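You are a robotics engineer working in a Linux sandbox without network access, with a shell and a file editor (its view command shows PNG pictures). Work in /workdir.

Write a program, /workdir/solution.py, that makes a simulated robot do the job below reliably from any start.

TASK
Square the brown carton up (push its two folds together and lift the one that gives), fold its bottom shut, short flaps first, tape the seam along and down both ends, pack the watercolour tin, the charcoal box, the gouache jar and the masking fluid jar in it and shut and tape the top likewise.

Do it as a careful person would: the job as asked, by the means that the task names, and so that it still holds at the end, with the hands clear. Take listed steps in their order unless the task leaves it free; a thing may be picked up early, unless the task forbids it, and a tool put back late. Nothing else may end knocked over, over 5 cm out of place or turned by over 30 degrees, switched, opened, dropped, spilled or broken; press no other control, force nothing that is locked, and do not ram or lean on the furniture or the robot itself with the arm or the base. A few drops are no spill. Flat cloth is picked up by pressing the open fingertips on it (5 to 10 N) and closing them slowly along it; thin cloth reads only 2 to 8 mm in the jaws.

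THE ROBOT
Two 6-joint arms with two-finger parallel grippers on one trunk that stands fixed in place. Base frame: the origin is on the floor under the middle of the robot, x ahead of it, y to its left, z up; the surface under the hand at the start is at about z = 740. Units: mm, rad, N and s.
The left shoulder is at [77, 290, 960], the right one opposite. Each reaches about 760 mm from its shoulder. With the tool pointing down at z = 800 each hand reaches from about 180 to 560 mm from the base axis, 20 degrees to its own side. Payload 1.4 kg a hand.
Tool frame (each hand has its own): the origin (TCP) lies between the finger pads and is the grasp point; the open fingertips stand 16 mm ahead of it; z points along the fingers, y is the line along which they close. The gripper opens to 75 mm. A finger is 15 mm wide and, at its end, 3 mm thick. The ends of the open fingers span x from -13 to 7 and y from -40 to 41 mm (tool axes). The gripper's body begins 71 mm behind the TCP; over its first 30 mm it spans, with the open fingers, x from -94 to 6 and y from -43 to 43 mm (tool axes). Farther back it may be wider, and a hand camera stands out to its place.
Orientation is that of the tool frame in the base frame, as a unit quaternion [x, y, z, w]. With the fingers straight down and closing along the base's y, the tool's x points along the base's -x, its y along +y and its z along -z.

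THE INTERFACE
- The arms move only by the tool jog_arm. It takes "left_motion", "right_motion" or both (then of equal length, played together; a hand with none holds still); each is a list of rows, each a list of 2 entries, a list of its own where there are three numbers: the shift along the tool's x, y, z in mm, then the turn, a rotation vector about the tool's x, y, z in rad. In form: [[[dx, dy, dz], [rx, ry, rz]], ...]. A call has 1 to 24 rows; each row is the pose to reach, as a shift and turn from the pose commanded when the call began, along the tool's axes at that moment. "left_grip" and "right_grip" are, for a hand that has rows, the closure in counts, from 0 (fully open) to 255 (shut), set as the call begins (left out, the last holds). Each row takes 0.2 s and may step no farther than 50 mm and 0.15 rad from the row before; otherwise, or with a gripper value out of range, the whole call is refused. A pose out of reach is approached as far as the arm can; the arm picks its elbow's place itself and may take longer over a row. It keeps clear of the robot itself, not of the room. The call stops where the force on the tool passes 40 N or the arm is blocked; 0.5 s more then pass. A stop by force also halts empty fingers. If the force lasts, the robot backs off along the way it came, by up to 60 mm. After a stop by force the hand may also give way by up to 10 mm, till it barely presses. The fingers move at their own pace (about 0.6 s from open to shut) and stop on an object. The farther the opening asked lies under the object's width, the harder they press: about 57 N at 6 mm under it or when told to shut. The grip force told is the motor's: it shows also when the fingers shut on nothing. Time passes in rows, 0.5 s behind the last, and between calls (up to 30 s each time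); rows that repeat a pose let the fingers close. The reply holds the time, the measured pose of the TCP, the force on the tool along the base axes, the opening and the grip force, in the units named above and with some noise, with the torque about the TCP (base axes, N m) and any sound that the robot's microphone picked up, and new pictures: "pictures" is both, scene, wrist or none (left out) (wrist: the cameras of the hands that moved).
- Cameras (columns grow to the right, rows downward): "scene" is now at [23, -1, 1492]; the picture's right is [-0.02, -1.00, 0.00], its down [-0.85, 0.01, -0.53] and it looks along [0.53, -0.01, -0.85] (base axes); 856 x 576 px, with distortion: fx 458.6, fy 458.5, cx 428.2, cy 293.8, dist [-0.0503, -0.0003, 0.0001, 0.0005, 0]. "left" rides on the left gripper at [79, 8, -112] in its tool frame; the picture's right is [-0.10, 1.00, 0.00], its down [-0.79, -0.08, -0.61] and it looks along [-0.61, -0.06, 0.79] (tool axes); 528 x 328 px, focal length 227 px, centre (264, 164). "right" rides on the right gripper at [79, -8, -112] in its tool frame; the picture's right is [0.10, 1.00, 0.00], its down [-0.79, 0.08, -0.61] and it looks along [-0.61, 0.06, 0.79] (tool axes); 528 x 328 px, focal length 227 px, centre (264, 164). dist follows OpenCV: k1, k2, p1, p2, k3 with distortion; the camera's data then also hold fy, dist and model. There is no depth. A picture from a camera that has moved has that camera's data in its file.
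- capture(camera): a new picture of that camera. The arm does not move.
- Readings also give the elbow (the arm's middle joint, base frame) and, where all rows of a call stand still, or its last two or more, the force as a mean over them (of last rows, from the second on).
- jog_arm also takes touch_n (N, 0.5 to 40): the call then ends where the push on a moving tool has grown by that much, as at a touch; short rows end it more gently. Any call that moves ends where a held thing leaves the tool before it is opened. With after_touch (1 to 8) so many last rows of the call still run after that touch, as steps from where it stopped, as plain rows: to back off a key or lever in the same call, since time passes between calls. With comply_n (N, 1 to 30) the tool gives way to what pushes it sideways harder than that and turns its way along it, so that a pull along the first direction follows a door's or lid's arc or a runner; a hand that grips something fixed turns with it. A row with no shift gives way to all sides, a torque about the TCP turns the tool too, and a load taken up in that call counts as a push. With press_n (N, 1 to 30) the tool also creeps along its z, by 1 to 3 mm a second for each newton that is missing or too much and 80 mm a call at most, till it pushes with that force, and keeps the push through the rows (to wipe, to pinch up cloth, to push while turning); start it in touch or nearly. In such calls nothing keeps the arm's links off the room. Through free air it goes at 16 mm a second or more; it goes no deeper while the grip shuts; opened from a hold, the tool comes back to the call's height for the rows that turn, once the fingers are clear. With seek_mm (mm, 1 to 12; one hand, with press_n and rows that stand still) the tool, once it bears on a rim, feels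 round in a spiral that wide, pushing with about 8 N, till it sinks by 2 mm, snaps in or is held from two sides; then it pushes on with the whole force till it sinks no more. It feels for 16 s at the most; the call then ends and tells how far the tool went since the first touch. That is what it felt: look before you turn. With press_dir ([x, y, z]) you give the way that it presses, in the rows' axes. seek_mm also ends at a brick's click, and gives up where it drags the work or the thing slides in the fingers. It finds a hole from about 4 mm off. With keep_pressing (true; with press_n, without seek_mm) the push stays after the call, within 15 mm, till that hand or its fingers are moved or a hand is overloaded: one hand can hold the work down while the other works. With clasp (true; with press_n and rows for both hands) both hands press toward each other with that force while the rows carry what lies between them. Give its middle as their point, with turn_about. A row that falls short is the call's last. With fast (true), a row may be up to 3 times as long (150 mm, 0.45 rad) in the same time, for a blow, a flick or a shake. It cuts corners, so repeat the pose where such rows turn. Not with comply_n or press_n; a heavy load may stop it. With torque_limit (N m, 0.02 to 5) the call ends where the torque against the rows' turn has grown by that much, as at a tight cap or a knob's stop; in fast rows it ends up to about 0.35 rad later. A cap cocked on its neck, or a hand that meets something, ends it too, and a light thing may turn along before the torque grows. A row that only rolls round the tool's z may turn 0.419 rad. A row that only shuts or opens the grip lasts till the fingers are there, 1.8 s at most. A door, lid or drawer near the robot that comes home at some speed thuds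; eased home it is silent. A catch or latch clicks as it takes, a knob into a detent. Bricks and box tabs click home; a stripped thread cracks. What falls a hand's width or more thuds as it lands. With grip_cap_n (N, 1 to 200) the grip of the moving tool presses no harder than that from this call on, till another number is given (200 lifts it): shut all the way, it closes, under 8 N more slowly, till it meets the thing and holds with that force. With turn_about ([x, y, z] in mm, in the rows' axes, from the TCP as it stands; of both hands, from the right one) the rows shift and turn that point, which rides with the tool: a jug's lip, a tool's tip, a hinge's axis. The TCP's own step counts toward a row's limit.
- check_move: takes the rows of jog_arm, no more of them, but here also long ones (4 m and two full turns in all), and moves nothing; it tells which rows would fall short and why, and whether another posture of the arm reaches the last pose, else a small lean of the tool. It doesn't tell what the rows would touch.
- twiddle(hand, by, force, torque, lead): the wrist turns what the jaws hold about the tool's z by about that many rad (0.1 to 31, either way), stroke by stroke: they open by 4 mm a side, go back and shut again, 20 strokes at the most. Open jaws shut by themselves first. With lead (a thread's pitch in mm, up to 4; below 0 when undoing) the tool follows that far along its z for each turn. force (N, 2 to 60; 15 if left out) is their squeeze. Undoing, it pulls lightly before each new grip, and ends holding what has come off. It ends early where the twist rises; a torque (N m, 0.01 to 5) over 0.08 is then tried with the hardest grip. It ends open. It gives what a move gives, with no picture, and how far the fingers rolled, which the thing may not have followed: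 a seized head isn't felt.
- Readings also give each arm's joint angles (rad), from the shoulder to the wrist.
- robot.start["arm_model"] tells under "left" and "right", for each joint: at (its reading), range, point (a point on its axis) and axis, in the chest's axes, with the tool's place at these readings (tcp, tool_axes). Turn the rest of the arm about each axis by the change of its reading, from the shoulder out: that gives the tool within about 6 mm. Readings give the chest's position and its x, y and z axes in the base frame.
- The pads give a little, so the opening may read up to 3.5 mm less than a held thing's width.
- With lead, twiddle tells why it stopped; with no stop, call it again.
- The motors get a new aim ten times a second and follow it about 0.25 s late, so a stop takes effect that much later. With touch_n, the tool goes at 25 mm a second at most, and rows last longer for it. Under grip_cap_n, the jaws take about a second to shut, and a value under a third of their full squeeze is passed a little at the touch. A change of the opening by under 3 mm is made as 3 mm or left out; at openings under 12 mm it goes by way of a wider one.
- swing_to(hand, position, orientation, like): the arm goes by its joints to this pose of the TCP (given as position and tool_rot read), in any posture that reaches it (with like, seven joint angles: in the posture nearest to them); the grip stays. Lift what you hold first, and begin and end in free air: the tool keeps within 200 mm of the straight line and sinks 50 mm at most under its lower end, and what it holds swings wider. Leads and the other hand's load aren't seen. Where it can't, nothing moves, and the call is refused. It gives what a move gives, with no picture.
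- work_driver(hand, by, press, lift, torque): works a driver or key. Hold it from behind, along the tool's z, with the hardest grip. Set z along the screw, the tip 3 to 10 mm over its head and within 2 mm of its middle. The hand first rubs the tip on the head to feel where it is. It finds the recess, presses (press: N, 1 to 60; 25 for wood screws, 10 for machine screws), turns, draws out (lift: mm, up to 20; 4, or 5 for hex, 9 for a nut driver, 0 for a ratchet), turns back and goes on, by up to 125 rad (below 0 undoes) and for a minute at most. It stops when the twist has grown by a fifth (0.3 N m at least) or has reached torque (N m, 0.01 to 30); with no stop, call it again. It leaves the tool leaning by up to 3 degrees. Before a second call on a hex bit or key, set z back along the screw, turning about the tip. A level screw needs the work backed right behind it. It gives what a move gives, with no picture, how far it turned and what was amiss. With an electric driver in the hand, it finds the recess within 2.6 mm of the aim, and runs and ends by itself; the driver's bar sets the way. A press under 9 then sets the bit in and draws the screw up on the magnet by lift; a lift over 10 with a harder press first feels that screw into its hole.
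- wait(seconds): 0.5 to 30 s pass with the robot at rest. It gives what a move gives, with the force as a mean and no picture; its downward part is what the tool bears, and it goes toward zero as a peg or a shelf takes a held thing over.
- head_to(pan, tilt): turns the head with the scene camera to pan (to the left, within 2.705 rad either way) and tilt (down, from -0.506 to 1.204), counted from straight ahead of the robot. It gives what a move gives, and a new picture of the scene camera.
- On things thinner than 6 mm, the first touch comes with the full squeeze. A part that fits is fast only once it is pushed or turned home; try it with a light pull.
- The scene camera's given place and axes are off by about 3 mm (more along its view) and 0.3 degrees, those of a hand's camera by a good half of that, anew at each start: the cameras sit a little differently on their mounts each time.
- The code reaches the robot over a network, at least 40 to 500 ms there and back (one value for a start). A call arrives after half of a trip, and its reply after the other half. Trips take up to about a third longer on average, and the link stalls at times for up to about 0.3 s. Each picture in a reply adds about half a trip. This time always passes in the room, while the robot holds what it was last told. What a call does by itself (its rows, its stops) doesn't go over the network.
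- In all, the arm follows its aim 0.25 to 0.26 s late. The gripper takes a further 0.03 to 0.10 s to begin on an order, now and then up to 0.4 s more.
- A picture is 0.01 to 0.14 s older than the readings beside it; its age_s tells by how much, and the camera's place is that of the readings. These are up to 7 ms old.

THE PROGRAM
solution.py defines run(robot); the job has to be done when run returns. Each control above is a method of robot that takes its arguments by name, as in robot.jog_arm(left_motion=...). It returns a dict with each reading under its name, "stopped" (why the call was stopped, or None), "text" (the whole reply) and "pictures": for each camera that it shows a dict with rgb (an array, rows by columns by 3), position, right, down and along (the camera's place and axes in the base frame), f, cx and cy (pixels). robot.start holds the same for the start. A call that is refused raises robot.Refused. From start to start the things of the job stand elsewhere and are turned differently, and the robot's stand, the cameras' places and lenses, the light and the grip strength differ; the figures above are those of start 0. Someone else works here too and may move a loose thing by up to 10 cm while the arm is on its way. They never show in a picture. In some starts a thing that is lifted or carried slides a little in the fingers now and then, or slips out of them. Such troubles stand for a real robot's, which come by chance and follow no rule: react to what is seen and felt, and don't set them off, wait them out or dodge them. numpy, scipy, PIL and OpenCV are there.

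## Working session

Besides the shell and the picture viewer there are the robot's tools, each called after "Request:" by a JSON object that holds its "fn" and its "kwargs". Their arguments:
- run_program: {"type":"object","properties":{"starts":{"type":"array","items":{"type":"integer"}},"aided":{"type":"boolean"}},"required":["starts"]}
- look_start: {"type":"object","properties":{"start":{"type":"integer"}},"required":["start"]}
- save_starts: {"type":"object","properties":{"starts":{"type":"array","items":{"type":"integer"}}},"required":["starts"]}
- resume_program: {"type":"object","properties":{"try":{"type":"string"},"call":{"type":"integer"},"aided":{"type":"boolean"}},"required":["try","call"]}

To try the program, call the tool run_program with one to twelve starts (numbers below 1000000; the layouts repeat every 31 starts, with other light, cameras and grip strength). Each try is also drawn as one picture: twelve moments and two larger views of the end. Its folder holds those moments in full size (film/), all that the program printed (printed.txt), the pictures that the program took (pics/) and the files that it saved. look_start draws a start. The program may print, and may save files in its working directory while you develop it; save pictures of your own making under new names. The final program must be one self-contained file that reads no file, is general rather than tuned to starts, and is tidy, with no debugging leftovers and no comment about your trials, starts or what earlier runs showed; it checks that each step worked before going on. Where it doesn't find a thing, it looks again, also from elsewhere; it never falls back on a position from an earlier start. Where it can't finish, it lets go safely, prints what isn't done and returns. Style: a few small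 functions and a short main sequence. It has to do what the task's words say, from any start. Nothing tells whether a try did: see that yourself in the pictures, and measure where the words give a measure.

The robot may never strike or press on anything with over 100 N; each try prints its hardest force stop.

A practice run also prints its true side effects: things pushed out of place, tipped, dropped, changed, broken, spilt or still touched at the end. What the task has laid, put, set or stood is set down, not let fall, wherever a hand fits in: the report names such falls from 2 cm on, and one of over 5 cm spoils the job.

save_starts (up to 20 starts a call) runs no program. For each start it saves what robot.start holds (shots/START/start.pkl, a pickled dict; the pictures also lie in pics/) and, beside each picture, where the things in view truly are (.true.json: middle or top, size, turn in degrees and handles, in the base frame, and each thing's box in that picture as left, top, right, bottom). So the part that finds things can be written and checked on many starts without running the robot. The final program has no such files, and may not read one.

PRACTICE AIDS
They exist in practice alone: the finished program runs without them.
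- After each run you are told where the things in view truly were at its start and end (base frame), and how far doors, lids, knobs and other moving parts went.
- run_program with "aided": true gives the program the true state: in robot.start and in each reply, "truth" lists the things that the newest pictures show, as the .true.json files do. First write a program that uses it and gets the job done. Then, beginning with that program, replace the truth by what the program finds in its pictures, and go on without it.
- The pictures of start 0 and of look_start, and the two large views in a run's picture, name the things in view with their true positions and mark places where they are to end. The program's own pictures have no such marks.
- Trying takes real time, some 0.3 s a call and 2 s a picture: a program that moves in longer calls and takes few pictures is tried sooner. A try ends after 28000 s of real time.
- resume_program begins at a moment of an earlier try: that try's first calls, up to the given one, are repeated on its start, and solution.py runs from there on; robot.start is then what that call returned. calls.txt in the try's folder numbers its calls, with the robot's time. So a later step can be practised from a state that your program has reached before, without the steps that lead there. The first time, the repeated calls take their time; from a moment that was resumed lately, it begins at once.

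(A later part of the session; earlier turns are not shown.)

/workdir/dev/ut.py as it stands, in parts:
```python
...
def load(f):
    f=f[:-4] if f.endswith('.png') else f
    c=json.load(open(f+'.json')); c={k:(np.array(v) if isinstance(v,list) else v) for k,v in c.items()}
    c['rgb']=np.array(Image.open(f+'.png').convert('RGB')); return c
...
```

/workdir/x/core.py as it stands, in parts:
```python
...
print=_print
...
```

```bash
cd /workdir; cat src/k_tape.py src/l_pack.py; for n in 18 345 348 524 513; do echo "== $n"; grep -E "^STEP|Trouble|MOVED" runs/087_start$n/log.txt | cut -c1-200 | tail -22; done
```

```text
# ---------------------------------------------------------------- taping

GUN_GRASP = shift(-48, -17.5, 25) @ Ry(-15) @ pointing(-UP, x=X)


def gun_room(rig, place, *more):
    """How far the gun would keep from the other things if it lay at a place."""
    balls, boxes = np.array(rig.gun.bulk), [*rig.boxes(but=["tape gun"])[1:], *more]
    return min((box.distance(at(place, balls[:, :3])) - balls[:, 3]).min() for box in boxes)


def readiness(rig, place):
    """How far the gun at a place keeps out of the way of the work, and the room that the hand has to take it."""
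    lane = Box(rig.work @ Rz(55), (-160, 0), (-235, -100), (0, 200))
    return gun_room(rig, place, lane), room(rig, rig.right, place @ GUN_GRASP, "tape gun")


def gun_parks(rig):
    """Places where the gun lies ready for taping, with their cost."""
    places = []
    for x, y, yaw in itertools.product(range(390, 511, 20), range(-510, -360, 20), range(30, 71, 10)):
        gap, space = readiness(rig, spot(x, y, yaw))
        if gap > 0 and space > 5 and x > rig.front + 55:
            cost = abs(x - 430) / 80 + abs(yaw - 60) / 30 - min(gap, 35) / 20 - min(space, 15) / 20
            places.append((cost, spot(x, y, yaw)))
    return sorted(places, key=lambda place: place[0])


def park_gun(rig):
    move_thing(rig, "tape gun", lambda: gun_parks(rig))


def take_gun(rig):
    """Take the gun for taping; if it doesn't lie right for that, turn it first."""
    def choose():
        if min(readiness(rig, rig.gun.frame) + np.array([12, 0])) < 0:
            park_gun(rig)
        return [{rig.right: hover(rig.gun.frame @ GUN_GRASP)}]

    approach(rig, "tape gun", choose, 75)
    pick(rig, rig.right, "tape gun", GUN_GRASP, GUN_GRASP)
    spy(rig, "gun", 0)


def gun_way(rig):
    """Poses that turn the gun toward the carton and begin to stand it up, with its nose just over the table."""
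    hand, lying = rig.right, rig.gun.frame
    swing = wrap(rig.carton.state[2] + 70 - yaw_of(lying)) + 110
    poses = [lying @ Rz(swing * share) @ shift(z=25 + 155 * sin(50 * share)) @ Ry(50 * share) @ GUN_GRASP
             for share in (1 / 3, 2 / 3, 1)]
    return [T for T in poses if hand.slack(T) > 0.03 and hand.clearance(hand.solve(T), rig.boxes()) > 8]


def hold_shut(rig):
    """Press both long flaps down with the left hand's open fingers, at the end of the seam that is taped last."""
    def astride(height):
        return {rig.left: fingertip(rig.carton.top, (0, 70, height), pointing(heading(-90, 45), x=-UP), (7, 0, 16))}

    approach(rig, "carton", lambda: [astride(95)], 75)
    rig.move(astride(70), settle=1)
    for height, force, width in ((45, 1, 75), (30, 5, 70), (15, 8, 60), (0, 12, 50)):
        rig.move(astride(height), {rig.left: -force * UP}, step=8, grips={rig.left: width})
    rig.carton.state[6:8] = 90
    if not sight(rig, "carton", [rig.look()], (8, 8, 4, 2), reach=0) or rig.left.pose[2, 3] > rig.left.goal[2, 3] + 12:
        raise Trouble("the flaps aren't held shut")


def hold_aside(rig):
    """Shift the left hand from the seam to the far flap, out of the gun's way."""
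    def on_flap(*point):
        return fingertip(rig.carton.top, point, pointing(heading(-150, 45), x=Y))

    rig.relax({rig.left: up(rig.left.goal, 25)})
    rig.move({rig.left: [on_flap(60, 70, 40), on_flap(52, 20, 15)]}, settle=1, grips={rig.left: 0})
    rig.move({rig.left: on_flap(52, 20, 0)}, step=6, hold=0)
    rig.move({rig.left: rig.left.goal}, {rig.left: -12 * UP})


def lay_tape(rig):
    """Roll the gun up one end wall, along the seam and down the other wall, and part the tape."""
    hand, top = rig.right, rig.carton.top
    hand.point = at(inv(hand.grasp), Gun.ROLLER)

    def pose(y, z, tilt):
        return top @ shift(0, y, z) @ Rx(tilt) @ pointing(-X, x=-UP) @ shift(*-Gun.ROLLER) @ hand.grasp

    def roll(y, z, tilt, along=0, down=0, **options):
        rig.move({hand: pose(y, z, tilt)}, {hand: top[:3, :3] @ (0, along, -down)}, step=6, angle=0.05, **options)
        check_hold(hand)
        spy(rig, "roll", (y, z, tilt, *at(inv(top) @ hand.pose, hand.point)))
        return at(inv(top) @ hand.pose, hand.point)

    def hop(*points):
        rig.relax({hand: [pose(*point) for point in points]}, step=12, settle=1)

    rig.travel({hand: pose(-150, -30, 10)})
    rig.heard.clear()
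    for force in 5.5, 7.5:
        hop((-132, -48, 10))
        roll(-114, -48, 10, 1)
        start = roll(-114, -48, 10, force, hold=3)[1] + 19
        for z in range(-16, 5, 4):
            if roll(-114, z, 10, force - 1)[2] > -12:
                break
        if "rip" in rig.heard:
            break
        hop((-132, -8, 10))
    else:
        raise Trouble("no tape comes off the roll")
    hop((-124, -5, 10), (-120, 26, 5), (start, 24, 5))
    roll(start, 12, 5, 0, 1)
    roll(start, 12, 5, 0, 5)
    roll(-15, 12, -10, 0.5, 5)
    hold_aside(rig)
    roll(50, 12, -30, 0.5, 5)
    roll(start + 175, 12, -50, 0.5, 4.5)
    level = roll(start + 191, 12, -56, 0.5, 3.5)[2] - 12
    hop((start + 195, level + 26, -56), (start + 226, level + 22, -56))
    hop((start + 224, level - 11, -56))
    roll(start + 209, level - 11, -56, -1)
    roll(start + 209, level - 11, -56, -5.5, hold=2)
    roll(start + 209, level - 48, -56, -5.5)
    roll(start + 209, level - 9, -56, -3)
    roll(start + 228, level - 9, -56)
    rig.move({hand: [pose(140, 50, -25), pose(-100, 80, 0)]})
    spy(rig, "parted", 0)


def tape_shows(view, frame):
    """How much warmer the middle of a stretch of the tape's way looks than the card on either side."""
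    middle, sides = (view.project(at(frame, patch(xs, (-3, 0, 3), 0)))
                     for xs in (range(-12, 13, 6), (-52, -40, 40, 52)))
    if unit(view.camera[:3, 3] - frame[:3, 3]) @ frame[:3, 2] < 0.2 or not view.visible(middle).all():
        return 0
    beside = view.sample(view.colours["warm"], sides)[view.visible(sides)]
    return np.median(view.sample(view.colours["warm"], middle)) - np.median(beside) if len(beside) > 3 else 0


def check_tape(rig):
    """Look whether the tape runs all along the seam and down both end walls."""
    if not flaps_at(rig, LONG, 90, 50):
        raise Trouble("the tape doesn't hold the flaps shut")
    views = [rig.look()]
    approach(rig, "carton", lambda: [above(rig, *standing_clasp(rig, rig.carton.frame))], 12)
    views += [rig.look(arm) for arm in rig.arms]
    stretches = [shift(y=y) for y in range(-90, 91, 20)]
    stretches += [shift(0, 103 * side, z) @ Rx(-90 * side) for side in (1, -1) for z in (-14, -31)]
    shows = [max(tape_shows(view, rig.carton.top @ stretch) for view in views) for stretch in stretches]
    spy(rig, "tape", shows)
    if min(shows) < 0.15:
        raise Trouble("the tape has a gap")


def tape_seam(rig):
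    flaps_at(rig, LONG, 50, 90)
    swivel(rig, 53)
    take_gun(rig)
    hold_shut(rig)
    for T in gun_way(rig):
        rig.travel({rig.right: T}, hold=0)
    lay_tape(rig)
    rig.relax({rig.left: up(rig.left.goal, 60)})
    for T in gun_way(rig)[::-1]:
        rig.travel({rig.right: T}, hold=0)
    put(rig, rig.right, rig.gun.frame)
    rig.right.point = TIP
    check_tape(rig)


def return_gun(rig):
    home = rig.homes["tape gun"]
    places = sorted(((np.hypot(x, y) / 20 + abs(yaw) / 15, shift(x, y) @ home @ Rz(yaw))
                     for x, y, yaw in itertools.product((0, -10, 10), repeat=3)), key=lambda place: place[0])
    for _ in range(3):
        rig.stand_aside()
        if near(find(rig, "tape gun").frame, home, 28, 0.3):
            return
        if not best_move(rig, "tape gun", places):
            park_gun(rig)
        move_thing(rig, "tape gun", lambda: places)
    raise Trouble("the tape gun isn't back in its place")


# ---------------------------------------------------------------- packing

# Each item's place across the carton, its height, where along it the fingers hold it, and the hand's tilt.
# The jars stand on the flat things, since the short flaps sweep the carton's ends.
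SLOTS = {"watercolour tin": (31, 8, -10, 16), "charcoal box": (-34, 8, -10, 16),
         "gouache jar": (31, 30, 0, 12), "masking fluid jar": (-33, 34, 0, 12)}


def work_place(rig):
    return rig.work


def packing_place(rig):
    """Where the carton's length points to the right shoulder, which lets the upright hand fit in."""
    x, y = max(410, rig.front + 105), -185
    return spot(x, y, np.degrees(np.arctan2(y + 300, x - 60)) - 90)


def upright_grasp(rig, name, frame):
    """How the right hand can take an item for packing if it lies at this frame: the room it has, and its pose."""
    item = rig.things[name]
    held = shift(SLOTS[name][2], 0, 21 if item.period else 38) @ pointing(-UP, x=-X)
    poses = [Rz(azimuth) @ held for azimuth in range(0, 360, 180 if item.period else 30)]
    gaps = [room(rig, rig.right, frame @ T, name) for T in poses]
    best = int(np.argmax([min(gap, 15) + 5 * min(rig.right.slack(frame @ T), 0.5) for gap, T in zip(gaps, poses)]))
    return gaps[best], poses[best], held


def handover_places(rig, name):
    near = [entry for entry in free_places(rig, name) if np.hypot(*(entry[1][:2, 3] - (60, -300))) < 475]
    return list(itertools.islice((entry for entry in near[:500] if upright_grasp(rig, name, entry[1])[0] > 12), 60))


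def pack(rig, name):
    """Bring an item within the right hand's reach, and set it down in its place in the carton."""
    item, hand, (across, level, _, tilt) = rig.things[name], rig.right, SLOTS[name]

    def choose():
        if upright_grasp(rig, name, item.frame)[0] < 2:
            if not handover_places(rig, name):
                clear(rig, [HANDOVER], 0)
            move_thing(rig, name, lambda: handover_places(rig, name), bring_near)
        _, shut, held = upright_grasp(rig, name, item.frame)
        return {hand: hover(item.frame @ shut), rig.left: ASIDE}, shut, held

    def over_slot(rise):
        lifted = shift(across, 0, level + item.width / 2 * sin(tilt))
        return rig.carton.frame @ lifted @ Ry(-tilt * np.sign(across)) @ shift(z=rise) @ Rz(90) @ hand.grasp

    def over_flap():
        return shift(*rig.carton.frame[:3, :3] @ (0, -50, 83 - level)) @ over_slot(100)

    if item.level:
        return
    pick(rig, hand, name, *approach(rig, name, choose, 75)[1:])
    approach(rig, "carton", lambda: [{hand: over_flap()}])
    rig.move({hand: over_slot(108 - level)}, settle=1)
    check_hold(hand)
    spy(rig, "mouth", 0)
    rig.move({hand: over_slot(0)}, step=12, hold=2)
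    spy(rig, "slot", 0)
    check_hold(hand)
    hand.held = None
    rig.grip({hand: item.width + 9})
    rig.move({hand: [over_slot(108 - level), over_flap()]}, step=18)
    item.expect(rig.carton.frame @ shift(across) @ Rz(90))
    if not shows_in_carton(rig, name, level):
        raise Trouble(f"the {name} doesn't show in the carton")
== 18
STEP 0 get_ready
STEP 1 square_up
STEP 2 tip_over 1
STEP 3 fold_short_flaps
STEP 4 fold_long_flaps
STEP 5 tape_seam
Trouble: a move ended early: stopped in row 20 (right hand): the held thing left the tool; the commanded pose is now the measured one.
Trouble: no hand can move the tape gun.
Trouble: no hand can move the tape gun.
Trouble: no hand can move the tape gun.
ERR Trouble('no hand can move the tape gun') ['experiment:2210', 'job:2205', 'attempt:2010', 'tape_seam:1870', 'take_gun:1753', 'approach:907', 'choose:1750', 'park_gun:1743', 'move_thing:1179', 'appr
== 345
STEP 0 get_ready
STEP 1 square_up
  MOVED ('charcoal box', (np.float64(86.83898074780417), np.float64(0.04232327643383509)))
STEP 2 tip_over 1
STEP 3 fold_short_flaps
STEP 4 fold_long_flaps
STEP 5 tape_seam
Trouble: a move ended early: stopped in row 24 (right hand): the held thing left the tool; the commanded pose is now the measured one.
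Trouble: the tape gun can't be found.
Trouble: the tape gun can't be found.
Trouble: the tape gun can't be found.
ERR Trouble("the tape gun can't be found") ['experiment:2210', 'job:2205', 'attempt:2010', 'tape_seam:1870', 'take_gun:1753', 'approach:907', 'choose:1750', 'park_gun:1743', 'move_thing:1179', 'approa
== 348
STEP 0 get_ready
STEP 1 square_up
STEP 2 tip_over 1
STEP 3 fold_short_flaps
STEP 4 fold_long_flaps
STEP 5 tape_seam
Trouble: a move ended early: stopped in row 3 (right hand): the held thing left the tool; the commanded pose is now the measured one.
Trouble: the tape gun can't be found.
Trouble: the tape gun can't be found.
Trouble: the tape gun can't be found.
ERR Trouble("the tape gun can't be found") ['experiment:2210', 'job:2205', 'attempt:2010', 'tape_seam:1870', 'take_gun:1753', 'approach:914', 'find:899']
== 524
STEP 2 tip_over 1
STEP 3 fold_short_flaps
STEP 4 fold_long_flaps
STEP 5 tape_seam
STEP 6 swivel 0
STEP 7 tip_over 2
STEP 8 tip_over 3
STEP 9 open_short_flaps
STEP 10 lead_by_flap
STEP 11 pack watercolour tin
STEP 12 pack charcoal box
STEP 13 pack gouache jar
STEP 14 pack masking fluid jar
STEP 15 lead_by_flap
STEP 16 fold_short_flaps
STEP 17 fold_long_flaps
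STEP 18 tape_seam
Trouble: the tape has a gap.
Trouble: a move ended early: stopped in row 8 (right hand): the held thing left the tool; the commanded pose is now the measured one.
Trouble: a move ended early: stopped in row 19 (right hand): the held thing left the tool; the commanded pose is now the measured one.
Trouble: a move ended early: stopped in row 12 (right hand): the held thing left the tool; the commanded pose is now the measured one.
ERR Trouble('a move ended early: stopped in row 12 (right hand): the held thing left the tool; the commanded pose is now the measured one') ['experiment:2210', 'job:2205', 'attempt:2010', 'tape_seam:1
== 513
STEP 0 get_ready
STEP 1 square_up
Trouble: the fingers don't get round the gouache jar.
STEP 2 tip_over 1
STEP 3 fold_short_flaps
STEP 4 fold_long_flaps
STEP 5 tape_seam
STEP 6 swivel 0
STEP 7 tip_over 2
STEP 8 tip_over 3
STEP 9 open_short_flaps
STEP 10 lead_by_flap
STEP 11 pack watercolour tin
Trouble: a move ended early: left hand out of reach, approached as far as the arm can.
Trouble: a move ended early: left hand out of reach, approached as far as the arm can.
Trouble: a move ended early: left hand out of reach, approached as far as the arm can.
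Trouble: a move ended early: left hand out of reach, approached as far as the arm can.
ERR Trouble('a move ended early: left hand out of reach, approached as far as the arm can') ['experiment:2210', 'job:2205', 'attempt:2010', 'pack:1951', 'approach:907', 'choose:1938', 'move_thing:1180
```

```bash
cd /workdir; cat src/h_square.py src/i_turn.py src/j_flaps.py; cat src/head.txt; ls runs/087_start18 runs/087_start18/film; cat x/t29.py x/t30.py x/lg.py
```

```text
# ---------------------------------------------------------------- squaring the carton up

def flat_way(rig):
    """The frames that the flat carton passes as it is slid, and then turned, to where both hands reach its folds."""
    now = rig.carton.frame
    depth = max(121 * cos(a) + 172 * abs(sin(a)) for a in np.linspace(0, yaw_of(now), 7))
    middle = min(rig.work[0, 3], rig.back - depth - 20), np.clip(rig.gun.state[1] + 370, -230, -85)
    slid, turned = spot(*middle, yaw_of(now)), spot(*middle)
    return [blend(A, B, s) for A, B in ((now, slid), (slid, turned)) for s in np.linspace(0, 1, 7)]


def work_zone(rig):
    """The room that the standing carton takes as it is turned, and what it will put out of reach behind it."""
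    behind = [Box(np.eye(4), (x, 1000), (-400, y), (0, 999)) for x, y in ((690, 0), (520, -70))]
    return [Box(rig.work @ Rz(yaw), (-75, 75), (-105, 105), (0, 240)) for yaw in (-15, 0, 20, 40, 60, 80)] + behind


def flat_zone(rig):
    """The room that the flat carton takes on its way, and the left hand at its fold."""
    way = flat_way(rig)
    return [Box(F, (-121, 121), (-172, 172), (0, 15)) for F in way] + [Box(way[-1], (-10, 100), (0, 280), (0, 99))]


def place_flat(rig):
    """Clear the items away and slide the flat carton into place: with both hands, where the left one reaches it."""
    def choose():
        frames = [F for F in flat_way(rig) if abs(wrap(yaw_of(F) - rig.carton.state[2])) < 45]
        halfway = inv(blend(frames[0], frames[-1], 0.5))[:3, :3]
        poses = {arm: touching(rig, arm, "carton", halfway @ (-10, 95 * arm.side, 11), frames) for arm in rig.arms}
        if any(T is None for T in poses.values()):
            frames = frames[:7]
            poses = {rig.right: touching(rig, rig.right, "carton", (0, 0, 11), frames)}
        if poses[rig.right] is None:
            raise Trouble("no hand can slide the carton")
        return {arm: hover(frames[0] @ poses[arm]) if arm in poses else ASIDE for arm in rig.arms}, poses, frames

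    for _ in range(6):
        clear(rig, work_zone(rig) + flat_zone(rig), 10)
        if near(rig.carton.frame, flat_way(rig)[-1], 15, 0.13):
            return
        _, poses, frames = approach(rig, "carton", choose, 75)
        drag(rig, "carton", poses, frames, 6)
        rig.carton.expect(frames[-1])
        find(rig, "carton")
    raise Trouble("the flat carton can't be slid into place")


def feel_table(rig, poses):
    """Touch the table with the shut fingertips, and correct the arms' heights by it."""
    rig.move(poses, step=12)
    rig.move({arm: up(T, 730 - at(T, TIP)[2]) for arm, T in poses.items()}, step=5, hold=2)
    for arm in poses:
        arm.base = up(arm.base, TABLE - at(arm.pose, patch((-13, 7), (-3, 3), 16))[:, 2].min())
        arm.goal = arm.frames(arm.want)[-1]


def open_up(rig):
    """Push the two folds together, lift the right one, and bend the walls past square so that they spring back to it.

    A fold gives only when pushed on its seam. With one finger on the table, each hand's upper finger is just that
    high."""
    carton, left, right = rig.carton, rig.left, rig.right
    edge = {left: (0, -3, 16), right: (0, 6.5, 16)}

    def finger(arm, y, z, tilt):
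        return fingertip(carton.frame, (0, y, z), Rx(-arm.side * tilt) @ pointing(-UP, y=Y), edge[arm])

    def at_folds(gap, height=0):
        return {left: finger(left, 170.5 + gap, 3 + height, 30), right: finger(right, -170.5 - gap, 8.5 + height, 40)}

    def on_wall(angle, radius, gap):
        inward, height = arc(angle - 90, radius, gap)
        return finger(right, inward - 30, height + 3.6, 40)

    def squeeze(angle, force, down):
        diagonal = carton.frame[:3, :3] @ unit([0, 200 + 140 * cos(angle), -140 * sin(angle)])
        return {left: -max(force - 6, 0.6 * force) * diagonal * (1, 1, 0) - down * UP,
                right: force * diagonal - 2 * UP * (angle == 0)}

    def shear(*stages):
        for angle, force, radius, gap, tilt in stages:
            rig.move({left: finger(left, 170.5, 6 * sin(tilt), tilt), right: on_wall(angle, radius, gap)},
                     squeeze(angle, force, 5 + force / 5), step=8)
            spy(rig, "square", angle)
        return np.linalg.norm(at(left.pose, edge[left]) - at(right.pose, edge[right]))

    approach(rig, "carton", lambda: [at_folds(15, 55)], {left: 0, right: 7})
    feel_table(rig, at_folds(15, 8))
    rig.move(at_folds(15, 8), step=12)
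    rig.move(at_folds(9, 1), step=5, settle=1)
    rig.move(at_folds(0), squeeze(0, 3, 1), step=5)
    rig.move(at_folds(0), squeeze(0, 3, 10))
    rig.move(at_folds(0), squeeze(0, 24, 10))
    flat = shear((7, 28, 140, 0, 30))
    if shear((13, 24, 140, 0, 30), (20, 17, 140, 0, 30), (30, 12, 140, 0, 30), (42, 9, 140, 0, 30)) > flat - 3:
        shear((7, 10, 140, 0, 30))
        rig.relax(at_folds(15, 8), step=8)
        raise Trouble("the folds don't give")
    shear((60, 6, 140, 0, 30), (80, 4, 138, 1, 36), (95, 2, 135, 2, 45), (110, 1.5, 130, 2, 52), (120, 1, 124, 2, 54))
    rig.relax({left: [finger(left, 205, 40, 54), finger(left, 280, 180, 50)]})
    rig.move({right: [on_wall(angle, 118, 2) for angle in (130, 140, 150)]}, step=10, hold=2)
    spy(rig, "square", 150)
    rig.relax({right: [finger(right, y, z, 40) for y, z in ((45, 112), (15, 147), (-20, 187))]}, step=15)
    carton.expect(carton.frame @ shift(y=72))


def square_up(rig):
    for _ in range(3):
        shape = judge(rig, *((angle, 0, 0, 0, 0, 0) for angle in (2, 85, 60, 40, 22)))
        if rig.carton.state[3] > 72:
            return
        if shape:
            break
        place_flat(rig)
        open_up(rig)
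    raise Trouble("the carton isn't square")


# ---------------------------------------------------------------- moving the carton between both hands

def clasping(rig, frame, pitches, toes, gap=0):
    """Both hands with their fingers aslant on the end walls, on either side of a frame's origin."""
    poses = {}
    for arm, pitch, toe in zip(rig.arms, pitches, toes):
        along = heading(0, pitch)
        hand = pointing(sin(toe) * along - arm.side * cos(toe) * Y, x=np.cross(Y, along))
        contact = -1, -9 * np.sign(hand[:3, 1] @ along), 14
        poses[arm] = arm.eased(fingertip(frame, (0, arm.side * (103 + gap), 0), hand, contact))
    return poses


def above(rig, frame, pitches, toes):
    """Both hands clear of the end walls and looking at them."""
    return clasping(rig, up(frame, 60), np.where(np.greater(pitches, 90), 60, pitches), np.add(toes, 10), 40)


def standing_clasp(rig, frame, lift=0):
    """The frame between the fingertips, and the hands' pitches and toes, that hold the standing carton at a frame."""
    turned = np.clip(yaw_of(frame) / 55, 0, 1)
    steeper = max(0, 380 - frame[0, 3]) / 2.5
    pitches = 45 + steeper + (40 if rig.carton.state[8] == 3 else 15) * turned, 40 + steeper - 12 * turned
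    return up(frame, rig.carton.top[2, 3] - TABLE - 37 + lift), pitches, (50 + 8 * turned,) * 2


def carry(rig, way, force):
    """Clasp the carton and move it. way() lists the frames between the fingertips, with the hands' pitches and toes."""
    def squeeze(frame):
        return rig.both(lambda side: -side * force * frame[:3, 1])

    clear(rig, work_zone(rig), 0)
    approach(rig, "carton", lambda: [above(rig, *way()[0])], 12)
    stages = way()
    rig.move(clasping(rig, *stages[0], 14), settle=1)
    rig.move(clasping(rig, *stages[0]), step=5, hold=0)
    rig.move(clasping(rig, *stages[0]), squeeze(stages[0][0]), hold=2)
    for stage in stages[1:]:
        rig.move(clasping(rig, *stage), squeeze(stage[0]), step=12, hold=0)
        spy(rig, "carry", 0)
        if np.linalg.norm(at(rig.left.pose, TIP) - at(rig.right.pose, TIP)) < 180:
            raise Trouble("the carton has slipped from between the hands")
    rig.relax(clasping(rig, *stages[-1], 25), step=12)
    rig.move(above(rig, *stages[-1]))


def tip_over(rig, turns):
    """Give the carton a quarter turn away from the robot: in the air at first, then about its far edge on the table."""
    carton = rig.carton

    def way():
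        corners = at(inv(carton.frame), np.vstack(carton.parts(carton.state)))
        pivot = corners[:, 2].max() - 37
        ahead = corners[:, 0].max()
        edges = carton.frame @ shift(ahead), rig.work @ shift(-carton.middle(carton.state))
        stages = (0, 0), (0, 14), (15, 17), (30, 19), (45, 17), (58, 10), (68, 2), (79, -1), (90, -3)
        return [(up(blend(*edges, min(angle / 58, 1)), lift) @ shift(*at(Ry(angle), (-ahead, 0, pivot))),
                 [24 + 74 * min(angle / 72, 1)] * 2, (48, 48)) for angle, lift in stages]

    shapes = [(88, 0, 0, 0, 0, turns), (88, *[90 * (turns == 2)] * 4, turns - 1)]
    for _ in range(3):
        if judge(rig, *shapes) == 0:
            return
        if carton.state[0] < 375:
            swivel(rig, 0)
        carry(rig, way, 10)
        carton.expect(rig.work)
    raise Trouble("the carton can't be tipped over")


def swivel(rig, yaw):
    """Slide the standing carton to the work place, turned by this angle."""
    carton, goal = rig.carton, rig.work @ Rz(yaw)

    def way():
        stages = [(0, 0)] + [(share, 4) for share in np.linspace(0, 1, 6)[1:]] + [(1, -1)]
        return [standing_clasp(rig, blend(carton.frame, goal, share), lift) for share, lift in stages]

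    for _ in range(3):
        if near(carton.frame, goal, 22, 0.14):
            return
        carry(rig, way, 7.5)
        carton.expect(goal)
        find(rig, "carton")
    raise Trouble("the carton can't be turned")


def lead_by_flap(rig, place):
    """Slide and turn the open carton with the right hand, by its near long flap."""
    carton, hand, goal = rig.carton, rig.right, place(rig)

    def pinch(frame):
        inward, height = arc(carton.state[7], 54, 0)
        return frame @ shift(inward - 72, 0, carton.top[2, 3] - TABLE + height) @ lean(0, 25, x=-Y)

    for _ in range(3):
        if near(carton.frame, goal, 22, 0.14):
            return
        approach(rig, "carton", lambda: [{hand: up(pinch(carton.frame), 65), rig.left: ASIDE}], 50)
        rig.move({hand: pinch(carton.frame)}, step=15)
        rig.grip({hand: 0})
        if not 1 < hand.width < 8:
            raise Trouble("the fingers missed the flap")
        way = [pinch(blend(carton.frame, goal, share)) for share in np.linspace(0, 1, 8)]
        rig.move({hand: way}, step=14, angle=0.07, settle=1)
        rig.grip({hand: 50})
        rig.move({hand: up(pinch(goal), 65)})
        carton.expect(goal)
        find(rig, "carton")
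    raise Trouble("the carton can't be slid into place")


# ---------------------------------------------------------------- the flaps

SHORT, LONG = 4, 6


def arc(angle, radius, gap):
    """How far inward and upward of its hinge a point lies that keeps a gap behind a folded flap."""
    return radius * sin(angle) - gap * cos(angle), radius * cos(angle) + gap * sin(angle)


def at_short_flaps(rig, inward, height, tilt, roll=0):
    """Both hands at the short flaps. A roll of 90 turns the fingers' straight backs to the end walls."""
    def pose(side):
        hand = lean(15 - roll / 18, -side * tilt, x=heading(180 - side * roll, 0))
        return fingertip(rig.carton.top, (roll / 4 - 12, side * (101 - inward), height - 6), hand, (-3, 0, 16))

    return rig.both(pose)


def on_short_flaps(rig, angle, force):
    return rig.both(lambda side: force * rig.carton.frame[:3, :3] @ (0, -side * cos(angle), -sin(angle)))


def flaps_at(rig, pair, *angles):
    """Look at the carton; tells whether both flaps of a pair stand at the first of the angles rather than another."""
    shapes = np.tile(rig.carton.state[3:], (len(angles) ** 2, 1))
    shapes[:, pair - 3:pair - 1] = list(itertools.product(angles, repeat=2))
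    return judge(rig, *shapes) == 0


def open_short_flaps(rig):
    """Bend the short flaps outward, to make room for the hand."""
    flaps_at(rig, SHORT, 0, -57)
    approach(rig, "carton", lambda: [at_short_flaps(rig, 26, 110, 10)], 0)
    rig.move(at_short_flaps(rig, 24, 55, 10), settle=1)
    for angle, force in ((0, 1), (-25, 3), (-55, 4), (-85, 4), (-112, 4)):
        rig.move(at_short_flaps(rig, *arc(angle, 55, -4), 10), on_short_flaps(rig, angle, -force), step=12, hold=0)
    spy(rig, "open", 0)
    rig.relax(at_short_flaps(rig, *arc(-60, 55, -4), 10), step=15, hold=0)
    rig.move(at_short_flaps(rig, -15, 105, 10))
    if not flaps_at(rig, SHORT, -57, 0):
        raise Trouble("a short flap doesn't stay open")


def true_up(rig):
    """Pinch both short flaps with the hands held square, which squares the standing carton's walls."""
    def astride(height):
        return rig.both(lambda side: rig.carton.top @ shift(0, side * 102, height) @ lean(35, 0))

    approach(rig, "carton", lambda: [astride(105)], 50)
    rig.move(astride(46), step=15, settle=1)
    rig.grip(dict.fromkeys(rig.arms, 0))
    rig.move(astride(46), settle=1)
    spy(rig, "true", 0)
    rig.grip(dict.fromkeys(rig.arms, 50))
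    rig.move(astride(105))
    judge(rig, (86, *rig.carton.state[4:]))
    if abs(rig.carton.state[3] - 90) > 8:
        raise Trouble("the carton's walls are askew")


def fold_short_flaps(rig):
    """Fold both short flaps in, and so far down that they spring back to level."""
    def at_angle(angle, gap=0):
        tilt = np.interp(angle, (-60, 0, 100, 120, 140, 165), (55, 36, 36, 32, 26, 16))
        roll = np.interp(angle, (10, 90), (0, 90))
        gap += 2 + 3 * cos(roll) + 10 * sin(roll) * abs(cos(angle + tilt))
        return *arc(angle, np.interp(angle, (-30, 40), (47, 56)), gap), tilt, roll

    start = -57 * (rig.carton.state[8] == 3)
    flaps_at(rig, SHORT, start, -25, 92)
    if abs(rig.carton.state[3] - 90) > 5.5 and not rig.carton.state[4:6].any():
        true_up(rig)
    outward, low, tilt, _ = at_angle(start, 19)
    approach(rig, "carton", lambda: [at_short_flaps(rig, outward - 22, low + 30, tilt)], 0)
    rig.move(at_short_flaps(rig, outward, low, tilt), settle=1)
    for angle in *np.linspace(start, 120, 7), 140, 155, 165:
        rig.move(at_short_flaps(rig, *at_angle(angle)), on_short_flaps(rig, angle, 3.5 * (angle > start)),
                 step=12, angle=0.14, hold=2 * (angle == 165))
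    spy(rig, "shorts", 0)
    if max(np.hypot(*(arm.pose - arm.goal)[1:3, 3]) for arm in rig.arms) > 16:
        raise Trouble("the short flaps don't go down")
    for angle, force in ((140, 2), (115, 1), (92, 0)):
        rig.move(at_short_flaps(rig, *at_angle(angle)), on_short_flaps(rig, angle, force), step=7, hold=0)
    rig.move(at_short_flaps(rig, 35, 90, 40, 90))
    spy(rig, "shorts", 1)
    if not flaps_at(rig, SHORT, 92, -40):
        raise Trouble("a short flap doesn't stay shut")


def fold_long_flaps(rig):
    """Fold both long flaps down at once; they spring half way back.

    The fingertips slide on the card, so each pushes square to its flap, and the carton is watched since it shifts."""
    carton = rig.carton

    def at_flap(side, inward, height, along):
        return fingertip(carton.top, (side * (inward - 71), side * along, height - 2), lean(20, -side * 54, x=side * Y))

    def at_flaps(*point):
        return rig.both(lambda side: at_flap(side, *point))

    def reached(arm):
        x, _, z = at(inv(carton.top) @ arm.pose, (0, 0, 16))
        return np.degrees(np.arctan2(arm.side * x + 71, z + 2) + 6 / max(np.hypot(arm.side * x + 71, z + 2), 30))

    def fold_to(angle, angles, forces):
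        across = {arm: carton.frame[:3, :3] @ (arm.side * cos(a), 0, -sin(a)) for arm, a in angles.items()}
        along, low = np.interp(angle, (0, 50, 90), (-9, 0, 7)), np.interp(angle, (25, 45, 58, 75), (0, 8, 8, 0))
        rig.move(rig.both(lambda side: at_flap(side, *arc(angle, 54 - low * (side > 0), 6), along)),
                 {arm: forces[arm] * across[arm] for arm in rig.arms}, step=10)
        spy(rig, "longs", (round(angle), *(round(reached(arm)) for arm in rig.arms), *carton.state[:3].round()))
        return {arm: (arm.goal - arm.pose)[:3, 3] @ across[arm] for arm in rig.arms}

    flaps_at(rig, LONG, 0, 40)
    if not near(carton.frame, rig.work, 35, 0.2):
        swivel(rig, 0)
    approach(rig, "carton", lambda: [at_flaps(-24, 98, 20)], 0)
    rig.move(at_flaps(-22, 56, -9), settle=1)
    place = carton.frame
    for angle, force in (0, 1), (8, 4), (18, 5.5), (30, 6.5):
        forces = dict.fromkeys(rig.arms, force)
        lags = fold_to(angle, dict.fromkeys(rig.arms, angle), forces)
    for _ in range(12):
        carton.state[6:8] = np.clip([reached(rig.right), reached(rig.left)], 0, 90)
        sight(rig, "carton", [rig.look()], (8, 5, 3, 0, 0, 0, 6, 6), reach=0)
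        if not near(carton.frame, place, 20, 0.21):
            raise Trouble("the carton slides away under the long flaps")
        angles = {arm: reached(arm) for arm in rig.arms}
        if min(angles.values()) > 82:
            break
        aim = min(min(angles.values()) + 15, 93)
        forces = {arm: np.clip(forces[arm] + 0.15 * lags[arm], 3, 11) for arm in rig.arms}
        lags = fold_to(aim, {arm: (angles[arm] + aim) / 2 for arm in rig.arms}, forces)
        if max(apart(arm.pose, arm.goal)[0] for arm in rig.arms) > 30:
            raise Trouble("the long flaps jam")
    else:
        raise Trouble("the long flaps don't go down")
    fold_to(93, dict.fromkeys(rig.arms, 88), dict.fromkeys(rig.arms, 8))
    rig.relax(at_flaps(42, 78, 18), step=12, hold=0)
    rig.move(at_flaps(25, 90, 110))
    if not flaps_at(rig, LONG, 50, 0):
        raise Trouble("a long flap doesn't stay bent")
"""Erect a flat carton, tape its bottom, pack four things in it and tape its top, with two arms.

The things are found by fitting their silhouettes to the pictures. Every step looks first, checks what it has done,
and is tried again after a trouble. Lengths are in mm, forces in N, and angles in degrees unless said otherwise.
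"""
runs/087_start18:
calls.txt
dev.pkl
film
film.png
log.txt
pics
printed.txt
solution.py

runs/087_start18/film:
00_0s.png
01_64s.png
02_128s.png
03_193s.png
04_251s.png
05_282s.png
06_299s.png
07_360s.png
08_381s.png
09_419s.png
10_437s.png
11_442s.png
# worker moves, slides and slips in aided runs
from core import *
I=lambda v:','.join('%d'%round(x) for x in v)
for d in sorted(sum((glob.glob('/workdir/runs/'+p) for p in sys.argv[1:]),[])):
    try: L=pickle.load(open(d+'/dev.pkl','rb'))['log']
    except Exception: continue
    last={}; prev=None; held={}
    for n,k,kw,r in L:
        if 'left_width' not in r: continue
        T={t['name']:t for t in r.get('truth',[]) if any(w in t['name'] for w in ('tin','jar','charcoal','gun'))}
        for h in ('left','right'):
            H=shift(*r[h+'_position']); H[:3,:3]=Rotation.from_quat(r[h+'_tool_rot']).as_matrix()
            if kw.get(h+'_grip')==255 and 18<r[h+'_width']<56 and T:
                nm=min(T,key=lambda k:np.linalg.norm(np.array(T[k]['centre'])-H[:3,3])); held[h]=[nm,at(inv(H),T[nm]['centre']),H[:3,3],r['clock'],0,H[:3,3]]
            elif h in held:
                nm,rel,p0,t0,path,pl=held[h]; held[h][4]+=np.linalg.norm(H[:3,3]-pl); held[h][5]=H[:3,3]
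                if h+'_grip' in kw: del held[h]
                elif 'left the tool' in (r.get('stopped') or '') and h in r['stopped']:
                    print(os.path.basename(d),n,'SLIP',nm[:8],'dt %.1f'%(r['clock']-t0),'moved',I(H[:3,3]-p0),'path %d'%held[h][4],'->',T.get(nm,{}).get('centre'),T.get(nm,{}).get('tilt')); del held[h]
                elif nm in T:
                    e=at(inv(H),T[nm]['centre'])-rel
                    if np.linalg.norm(e)>(16 if 'gun' in nm else 9): print(os.path.basename(d),n,'slide',nm[:8],I(e),'path %d'%held[h][4]); held[h][1]=rel+e
        for nm,t in T.items():
            c=np.array(t['centre'])
            if nm in last and np.linalg.norm(c-last[nm][0])>20 and not any(v[0]==nm for v in held.values()) and not r.get('stopped') and abs(c[2]-last[nm][0][2])<3 and c[2]<772 and n-last[nm][1]<6:
                h=min(('left','right'),key=lambda h:np.linalg.norm(r[h+'_position']-last[nm][0]))
                print(os.path.basename(d),n,'WORKER',nm[:8],I(c-last[nm][0]),'hand was %d now %d away'%tuple(np.linalg.norm(x[h+'_position']-last[nm][0]) for x in (prev,r)),'t%d'%r['clock'])
            last[nm]=c,n
        prev=r
# t30.py RUN n... : pictures by call number
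from core import *
P,log=pictures(rundir(sys.argv[1])); ims=[]
for k in map(int,sys.argv[2:]):
    n,c,f,last,r=next(p for p in P if p[0]>=k); im=loadpic(f)['rgb']; print(n,c)
    ims.append(im[60:460,220:856] if c=='scene' else im)
sheet(ims,3,scale=.85)
# lg.py RUN_startN from to : calls with readings
import sys,pickle,numpy as np
L=pickle.load(open(f'/workdir/runs/{sys.argv[1]}/dev.pkl','rb'))['log']
a,b=int(sys.argv[2]),int(sys.argv[3]); I=lambda v:','.join('%d'%round(x) for x in v)
for n,name,kw,r in L:
    if a<=n<=b:
        o=f'{n} {name} {kw or ""}'
        if 'clock' in r: o+=f" t{r['clock']:.0f}"+''.join(f" | {h[0]} {I(r[h+'_position'])} F {I(r[h+'_contact_force'])} w{r[h+'_width']:.1f} g{r[h+'_grip_force']:.0f}" for h in ('left','right') if h+'_position' in r and (len(sys.argv)<5 or h[0] in sys.argv[4]))
        print(o,r.get('heard') or '',r.get('stopped') or '')
```

```bash
cd /workdir/x; python t29.py '087_*' | grep -v WORKER; cat > t48.py <<'E'
# t48.py RUN... : gun truth track
from core import *
I=lambda v:','.join('%d'%round(x) for x in v)
for d in sys.argv[1:]:
    L=pickle.load(open('/workdir/runs/'+d+'/dev.pkl','rb'))['log']; last=None
    print(d)
    for n,k,kw,r in L:
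        for t in r.get('truth',[]):
            if 'gun' in t['name']:
                c=np.array(t['centre'])
                if last is None or np.linalg.norm(c-last)>15:
                    print(' ',n,k,I(c),t.get('yaw'),t.get('tilt'),r.get('stopped') or '',r.get('heard') or '','w%.0f'%r.get('right_width',-1)); last=c
E
python t48.py 087_start18 087_start345 087_start348 | cut -c1-150
```

```text
087_start16 264 slide red tape 9,-13,5 path 170
087_start16 308 slide red tape -9,13,-4 path 2395
087_start16 704 slide red tape 14,-9,0 path 223
087_start16 747 slide red tape -14,8,1 path 2326
087_start18 259 SLIP red tape dt 40.5 moved 169,320,312 path 561 -> [720.0, -304.0, 770.0] 4
087_start21 96 slide charcoal 8,7,1 path 218
087_start21 97 slide charcoal 6,-7,1 path 262
087_start21 98 slide charcoal -3,-9,1 path 327
087_start21 474 slide watercol -3,8,3 path 315
087_start345 302 SLIP red tape dt 106.5 moved 81,138,237 path 2052 -> [632.0, -463.0, 789.0] 90
087_start348 298 SLIP red tape dt 113.0 moved 45,99,210 path 2109 -> None None
087_start513 79 slide watercol -7,-14,5 path 159
087_start513 306 slide red tape -13,2,10 path 223
087_start513 308 slide red tape 13,-6,-7 path 578
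087_start513 343 slide red tape -14,5,6 path 2216
087_start519 60 slide watercol 2,-9,1 path 376
087_start519 431 slide watercol 2,10,1 path 275
087_start519 572 slide masking  -8,5,3 path 278
087_start519 595 slide masking  -6,-8,-1 path 528
087_start523 646 SLIP red tape dt 42.1 moved 179,141,247 path 428 -> [620.0, -248.0, 769.0] 0
087_start524 474 slide charcoal -4,-4,-8 path 313
087_start524 820 SLIP red tape dt 127.5 moved 46,-6,69 path 2276 -> [423.0, -487.0, 769.0] 0
087_start524 887 SLIP red tape dt 20.0 moved 48,12,85 path 109 -> [462.0, -461.0, 769.0] 0
087_start524 979 SLIP red tape dt 117.2 moved 52,39,117 path 2116 -> [448.0, -431.0, 769.0] 0
087_start525 452 SLIP watercol dt 3.0 moved 1,-1,41 path 41 -> [341.0, 79.0, 751.0] 0
087_start18
  4 jog_arm 634,-586,769 6.0 0   w75
  221 jog_arm 623,-581,784 7.0 2   w22
  222 jog_arm 436,-519,792 51.0 2   w22
  224 jog_arm 447,-513,771 50.0 1   w22
  240 jog_arm 446,-513,799 51.0 1   w22
  255 jog_arm 441,-507,829 112.0 23   w22
  256 jog_arm 421,-513,858 173.0 37   w22
  257 jog_arm 422,-534,878 -136.0 51   w22
  259 jog_arm 720,-304,770 96.0 4 stopped in row 20 (right hand): the held thing left the tool; the commanded pose is now the measured one thud w0
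087_start345
  1 jog_arm 516,-616,769 10.0 0   w75
  233 jog_arm 509,-611,788 9.0 2   w22
  234 jog_arm 445,-512,796 50.0 1   w22
  236 jog_arm 451,-510,772 50.0 0   w22
  252 jog_arm 453,-509,797 50.0 0   w22
  265 jog_arm 448,-503,831 111.0 18   w22
  266 jog_arm 429,-507,861 173.0 33   w22
  267 jog_arm 425,-529,881 -136.0 46   w22
  269 jog_arm 596,-250,996 151.0 89   w22
  270 jog_arm 580,-241,978 150.0 89   w22
  271 jog_arm 581,-240,993 145.0 90   w22
  274 jog_arm 570,-233,1019 145.0 90  rip w22
  277 jog_arm 542,-213,1062 150.0 89  rip w22
  281 jog_arm 445,-146,1073 -30.0 91  rip, rip, rip, rip w22
  287 jog_arm 346,-80,1073 -33.0 91  rip, rip w22
  288 jog_arm 289,-38,1053 -34.0 90  rip, rip w22
  289 jog_arm 264,-22,1044 -35.0 90  rip w22
  290 jog_arm 232,-2,1041 -34.0 89   w22
  291 jog_arm 234,-5,1061 -33.0 91   w22
  292 jog_arm 234,-4,1020 -34.0 90   w22
  296 jog_arm 247,-11,983 -33.0 90  rip w22
  297 jog_arm 248,-12,1022 -33.0 90  rip w22
  298 jog_arm 232,-1,1013 -34.0 88   w22
  299 jog_arm 536,-209,1123 174.0 89  snap w22
  302 jog_arm 632,-463,789 -148.0 90 stopped in row 24 (right hand): the held thing left the tool; the commanded pose is now the measured one  w0
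  311 jog_arm 646,-440,789 -141.0 90   w75
  312 jog_arm 654,-416,789 -134.0 90   w75
087_start348
  1 jog_arm 460,-658,769 21.0 0   w75
  226 jog_arm 455,-658,790 19.0 2   w22
  227 jog_arm 434,-518,795 50.0 2   w22
  229 jog_arm 442,-516,770 49.0 1   w22
  245 jog_arm 441,-515,800 50.0 0   w22
  260 jog_arm 439,-507,834 111.0 18   w22
  261 jog_arm 417,-512,865 172.0 33   w22
  262 jog_arm 412,-536,883 -140.0 44   w22
  264 jog_arm 593,-258,998 153.0 88   w22
  265 jog_arm 577,-249,980 153.0 88   w22
  267 jog_arm 566,-239,992 144.0 90   w22
  269 jog_arm 566,-239,1023 146.0 90  rip w22
  272 jog_arm 533,-217,1065 151.0 89   w22
  276 jog_arm 442,-155,1074 -33.0 90  rip, rip w22
  282 jog_arm 344,-89,1073 -33.0 90  rip, rip, rip, rip w22
  283 jog_arm 282,-43,1052 -35.0 89  rip, rip w22
  284 jog_arm 258,-28,1043 -35.0 89  rip w22
  285 jog_arm 226,-6,1042 -34.0 88   w22
  286 jog_arm 228,-10,1060 -34.0 91   w22
  287 jog_arm 228,-10,1021 -35.0 89   w22
  290 jog_arm 241,-17,1026 -33.0 91  rip w22
  291 jog_arm 242,-20,980 -35.0 89  rip w22
  292 jog_arm 243,-21,1020 -34.0 89   w22
  293 jog_arm 226,-6,1014 -34.0 89   w22
  294 jog_arm 533,-217,1121 -178.0 89  snap w22
  297 jog_arm 491,-463,953 -124.0 60   w22
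  300 jog_arm 649,-555,767 -103.0 176   w0
```

```bash
cd /workdir/x; python t29.py '07[4-9]_*' '08[0-5]_*' '087_*' | grep SLIP | cut -c1-130; ls -d ../runs/07[4-9]_* ../runs/08[0-5]_* | sed 's/.*runs.//' | tr '\n' ' '
```

```text
074_start8 81 SLIP watercol dt 4.6 moved 164,55,128 path 239 -> [530.0, -30.0, 751.0] 0
076_start8 408 SLIP watercol dt 4.7 moved -169,-90,52 path 209 -> [596.0, 38.0, 765.0] 90
077_start20 542 SLIP masking  dt 4.9 moved -65,-43,199 path 217 -> [369.0, -24.0, 761.0] 0
077_start24 254 SLIP red tape dt 21.8 moved 108,149,236 path 311 -> [794.0, -326.0, 786.0] 133
077_start25 620 SLIP red tape dt 22.8 moved 59,32,93 path 130 -> [473.0, -493.0, 769.0] 0
078_start24 256 SLIP red tape dt 1.9 moved 4,-3,47 path 47 -> [511.0, -522.0, 769.0] 0
078_start24 276 SLIP red tape dt 3.0 moved 3,0,50 path 52 -> [505.0, -520.0, 769.0] 0
078_start24 500 SLIP watercol dt 1.8 moved 0,0,42 path 42 -> [426.0, -9.0, 751.0] 0
078_start35 306 SLIP red tape dt 105.4 moved 137,328,219 path 2048 -> [629.0, -150.0, 791.0] 90
078_start40 736 SLIP red tape dt 6.7 moved 22,6,48 path 63 -> [465.0, -477.0, 769.0] 0
078_start46 534 SLIP gouache  dt 1.9 moved 1,0,41 path 41 -> [288.0, 47.0, 761.0] 0
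078_start47 488 SLIP watercol dt 4.3 moved -10,-38,154 path 160 -> [410.0, -23.0, 751.0] 0
078_start47 839 SLIP red tape dt 6.7 moved 141,-9,56 path 180 -> [574.0, -576.0, 769.0] 0
078_start52 272 SLIP red tape dt 44.8 moved 110,209,190 path 402 -> [522.0, -234.0, 769.0] 0
083_start189 490 SLIP gouache  dt 3.8 moved -1,0,39 path 39 -> [551.0, 94.0, 761.0] 0
083_start209 285 SLIP red tape dt 118.9 moved 131,319,218 path 2030 -> [626.0, -158.0, 791.0] 90
083_start212 729 SLIP red tape dt 130.5 moved 33,17,70 path 2364 -> [467.0, -445.0, 769.0] 0
083_start214 368 SLIP red tape dt 27.5 moved 35,55,146 path 195 -> [431.0, -393.0, 769.0] 0
083_start216 296 SLIP red tape dt 109.8 moved 83,120,208 path 2309 -> [572.0, -328.0, 769.0] 0
087_start18 259 SLIP red tape dt 40.5 moved 169,320,312 path 561 -> [720.0, -304.0, 770.0] 4
087_start345 302 SLIP red tape dt 106.5 moved 81,138,237 path 2052 -> [632.0, -463.0, 789.0] 90
087_start348 298 SLIP red tape dt 113.0 moved 45,99,210 path 2109 -> None None
087_start523 646 SLIP red tape dt 42.1 moved 179,141,247 path 428 -> [620.0, -248.0, 769.0] 0
087_start524 820 SLIP red tape dt 127.5 moved 46,-6,69 path 2276 -> [423.0, -487.0, 769.0] 0
087_start524 887 SLIP red tape dt 20.0 moved 48,12,85 path 109 -> [462.0, -461.0, 769.0] 0
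087_start524 979 SLIP red tape dt 117.2 moved 52,39,117 path 2116 -> [448.0, -431.0, 769.0] 0
087_start525 452 SLIP watercol dt 3.0 moved 1,-1,41 path 41 -> [341.0, 79.0, 751.0] 0
074_start0 074_start11 074_start12 074_start19 074_start22 074_start27 074_start3 074_start8 075_start11 076_start1 076_start11 076_start12 076_start14 076_start19 076_start22 076_start25 076_start27 076_start3 076_start8 077_start1 077_start11 077_start12 077_start14 077_start2 077_start20 077_start24 077_start25 077_start6 077_start8 078_start11 078_start2 078_start24 078_start35 078_start36 078_start38 078_start40 078_start44 078_start46 078_start47 078_start49 078_start52 082_start38 083_start103 083_start115 083_start186 083_start189 083_start203 083_start205 083_start209 083_start212 083_start213 083_start214 083_start215 083_start216 084_start215 085_start186 
```

```bash
cd /workdir/x; python lg.py 087_start524 816 822 r; python lg.py 087_start524 883 889 r;  python lg.py 087_start524 974 980 r; python lg.py 087_start18 255 262 r;  python lg.py 087_start345 298 304 r;  python lg.py 087_start348 293 301 r
```

```text
816 jog_arm  t1301 | r 408,-481,903 F 0,0,-3 w21.8 g56  
817 jog_arm  t1304 | r 427,-481,897 F -1,1,-3 w21.8 g55  
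818 jog_arm  t1310 | r 412,-523,849 F -2,2,-4 w21.8 g55  
819 jog_arm  t1311 | r 410,-527,844 F -2,2,-4 w21.8 g55  
820 jog_arm  t1314 | r 401,-520,834 F 2,-2,-1 w0.0 g40  stopped in row 8 (right hand): the held thing left the tool; the commanded pose is now the measured one
821 jog_arm  t1315 | r 402,-520,834 F 0,0,0 w0.0 g40  
822 jog_arm  t1317 | r 402,-520,834 F 1,1,-1 w0.0 g40  
883 jog_arm {'left_grip': 17, 'grip_cap_n': 200} t1395 | r 401,-491,803 F 1,0,-5 w21.8 g55  
884 jog_arm {'left_grip': 51, 'grip_cap_n': 200} t1396 | r 401,-492,803 F 0,0,-5 w21.8 g55  
885 jog_arm {'left_grip': 85, 'grip_cap_n': 200} t1397 | r 401,-492,803 F 0,0,-5 w21.8 g55  
886 capture {'camera': 'scene'}  
887 jog_arm  t1403 | r 452,-479,851 F 1,0,1 w0.0 g39  stopped in row 19 (right hand): the held thing left the tool; the commanded pose is now the measured one
888 jog_arm  t1405 | r 452,-479,851 F 0,0,0 w0.0 g38  
889 jog_arm  t1407 | r 452,-479,851 F 0,0,1 w0.0 g38  
974 capture {'camera': 'scene'}  
975 jog_arm  t1561 | r 546,-163,1106 F -3,0,-6 w21.8 g55  
976 jog_arm  t1566 | r 421,-430,930 F -1,0,-3 w21.8 g55  
977 jog_arm  t1572 | r 446,-442,902 F -2,1,-4 w21.8 g55  
978 jog_arm  t1574 | r 457,-440,896 F -3,1,-3 w21.8 g55  
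979 jog_arm  t1578 | r 454,-455,880 F 0,0,0 w0.0 g40  stopped in row 12 (right hand): the held thing left the tool; the commanded pose is now the measured one
980 capture {'camera': 'scene'}  
255 jog_arm  t387 | r 478,-546,850 F -5,2,-4 w21.8 g50  
256 jog_arm  t392 | r 471,-499,891 F 4,-2,-4 w21.8 g50  
257 jog_arm  t398 | r 436,-497,922 F 0,0,-5 w21.8 g50  
258 jog_arm  t399 | r 434,-495,928 F 1,0,-6 w21.8 g50  
259 jog_arm  t404 | r 596,-246,1079 F 1,0,0 w0.0 g38 thud stopped in row 20 (right hand): the held thing left the tool; the commanded pose is now the measured one
260 jog_arm  t406 | r 596,-246,1079 F 0,0,0 w0.0 g39  
261 jog_arm  t408 | r 572,-289,1120 F -3,2,-2 w0.0 g38  
262 swing_to {'hand': 'right', 'position': [573.0954643728028, -290.67305582485744, 1115.4752087874206], 'orientation': [-0.3225361031077838, 0.7180287260438056, 0.34512805522306583, 0.5111671314412725], 'like': [-0.267, 0.52, 0.0, 1.044, 0.705, 0.387, -0.511]} t409 | r 572,-289,1119 F -3,3,-2 w0.0 g38  
298 jog_arm  t478 | r 184,32,1038 F 1,-3,-5 w21.6 g57  
299 jog_arm  t483 | r 525,-198,1182 F -3,1,-7 w21.6 g57 snap 
300 capture {'camera': 'scene'}  
301 jog_arm  t484 | r 524,-198,1183 F -2,1,-6 w21.6 g57  
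302 jog_arm  t491 | r 512,-423,1008 F 0,1,0 w0.0 g44  stopped in row 24 (right hand): the held thing left the tool; the commanded pose is now the measured one
303 jog_arm  t492 | r 512,-423,1008 F 0,-1,0 w0.0 g44  
304 jog_arm  t494 | r 484,-450,1072 F -3,3,-1 w0.0 g43  
293 jog_arm  t478 | r 186,22,1025 F 0,-2,-5 w21.8 g58  
294 jog_arm  t483 | r 525,-206,1171 F -4,1,-7 w21.8 g58 snap 
295 capture {'camera': 'scene'}  
296 jog_arm  t485 | r 524,-206,1172 F -3,1,-7 w21.8 g58  
297 jog_arm  t491 | r 493,-427,993 F -1,1,-4 w21.8 g57  
298 jog_arm  t493 | r 469,-468,976 F 0,0,1 w0.0 g44  stopped in row 3 (right hand): the held thing left the tool; the commanded pose is now the measured one
299 jog_arm  t494 | r 469,-468,976 F 0,0,2 w0.0 g45  
300 jog_arm  t497 | r 469,-468,976 F 0,0,-1 w0.0 g44  
301 swing_to {'hand': 'left', 'position': [423.41413645174447, -35.80018295709101, 1021.6766820529218], 'orientation': [0.18450686584027046, 0.9089071760223258, -0.3739391154817488, 0.0038078531547771793], 'like': [0.508, 0.932, 0.0, 0.44, 1.447, 0.88, 0.222]} t498 | r 469,-468,976 F 0,0,0 w0.0 g44  
```

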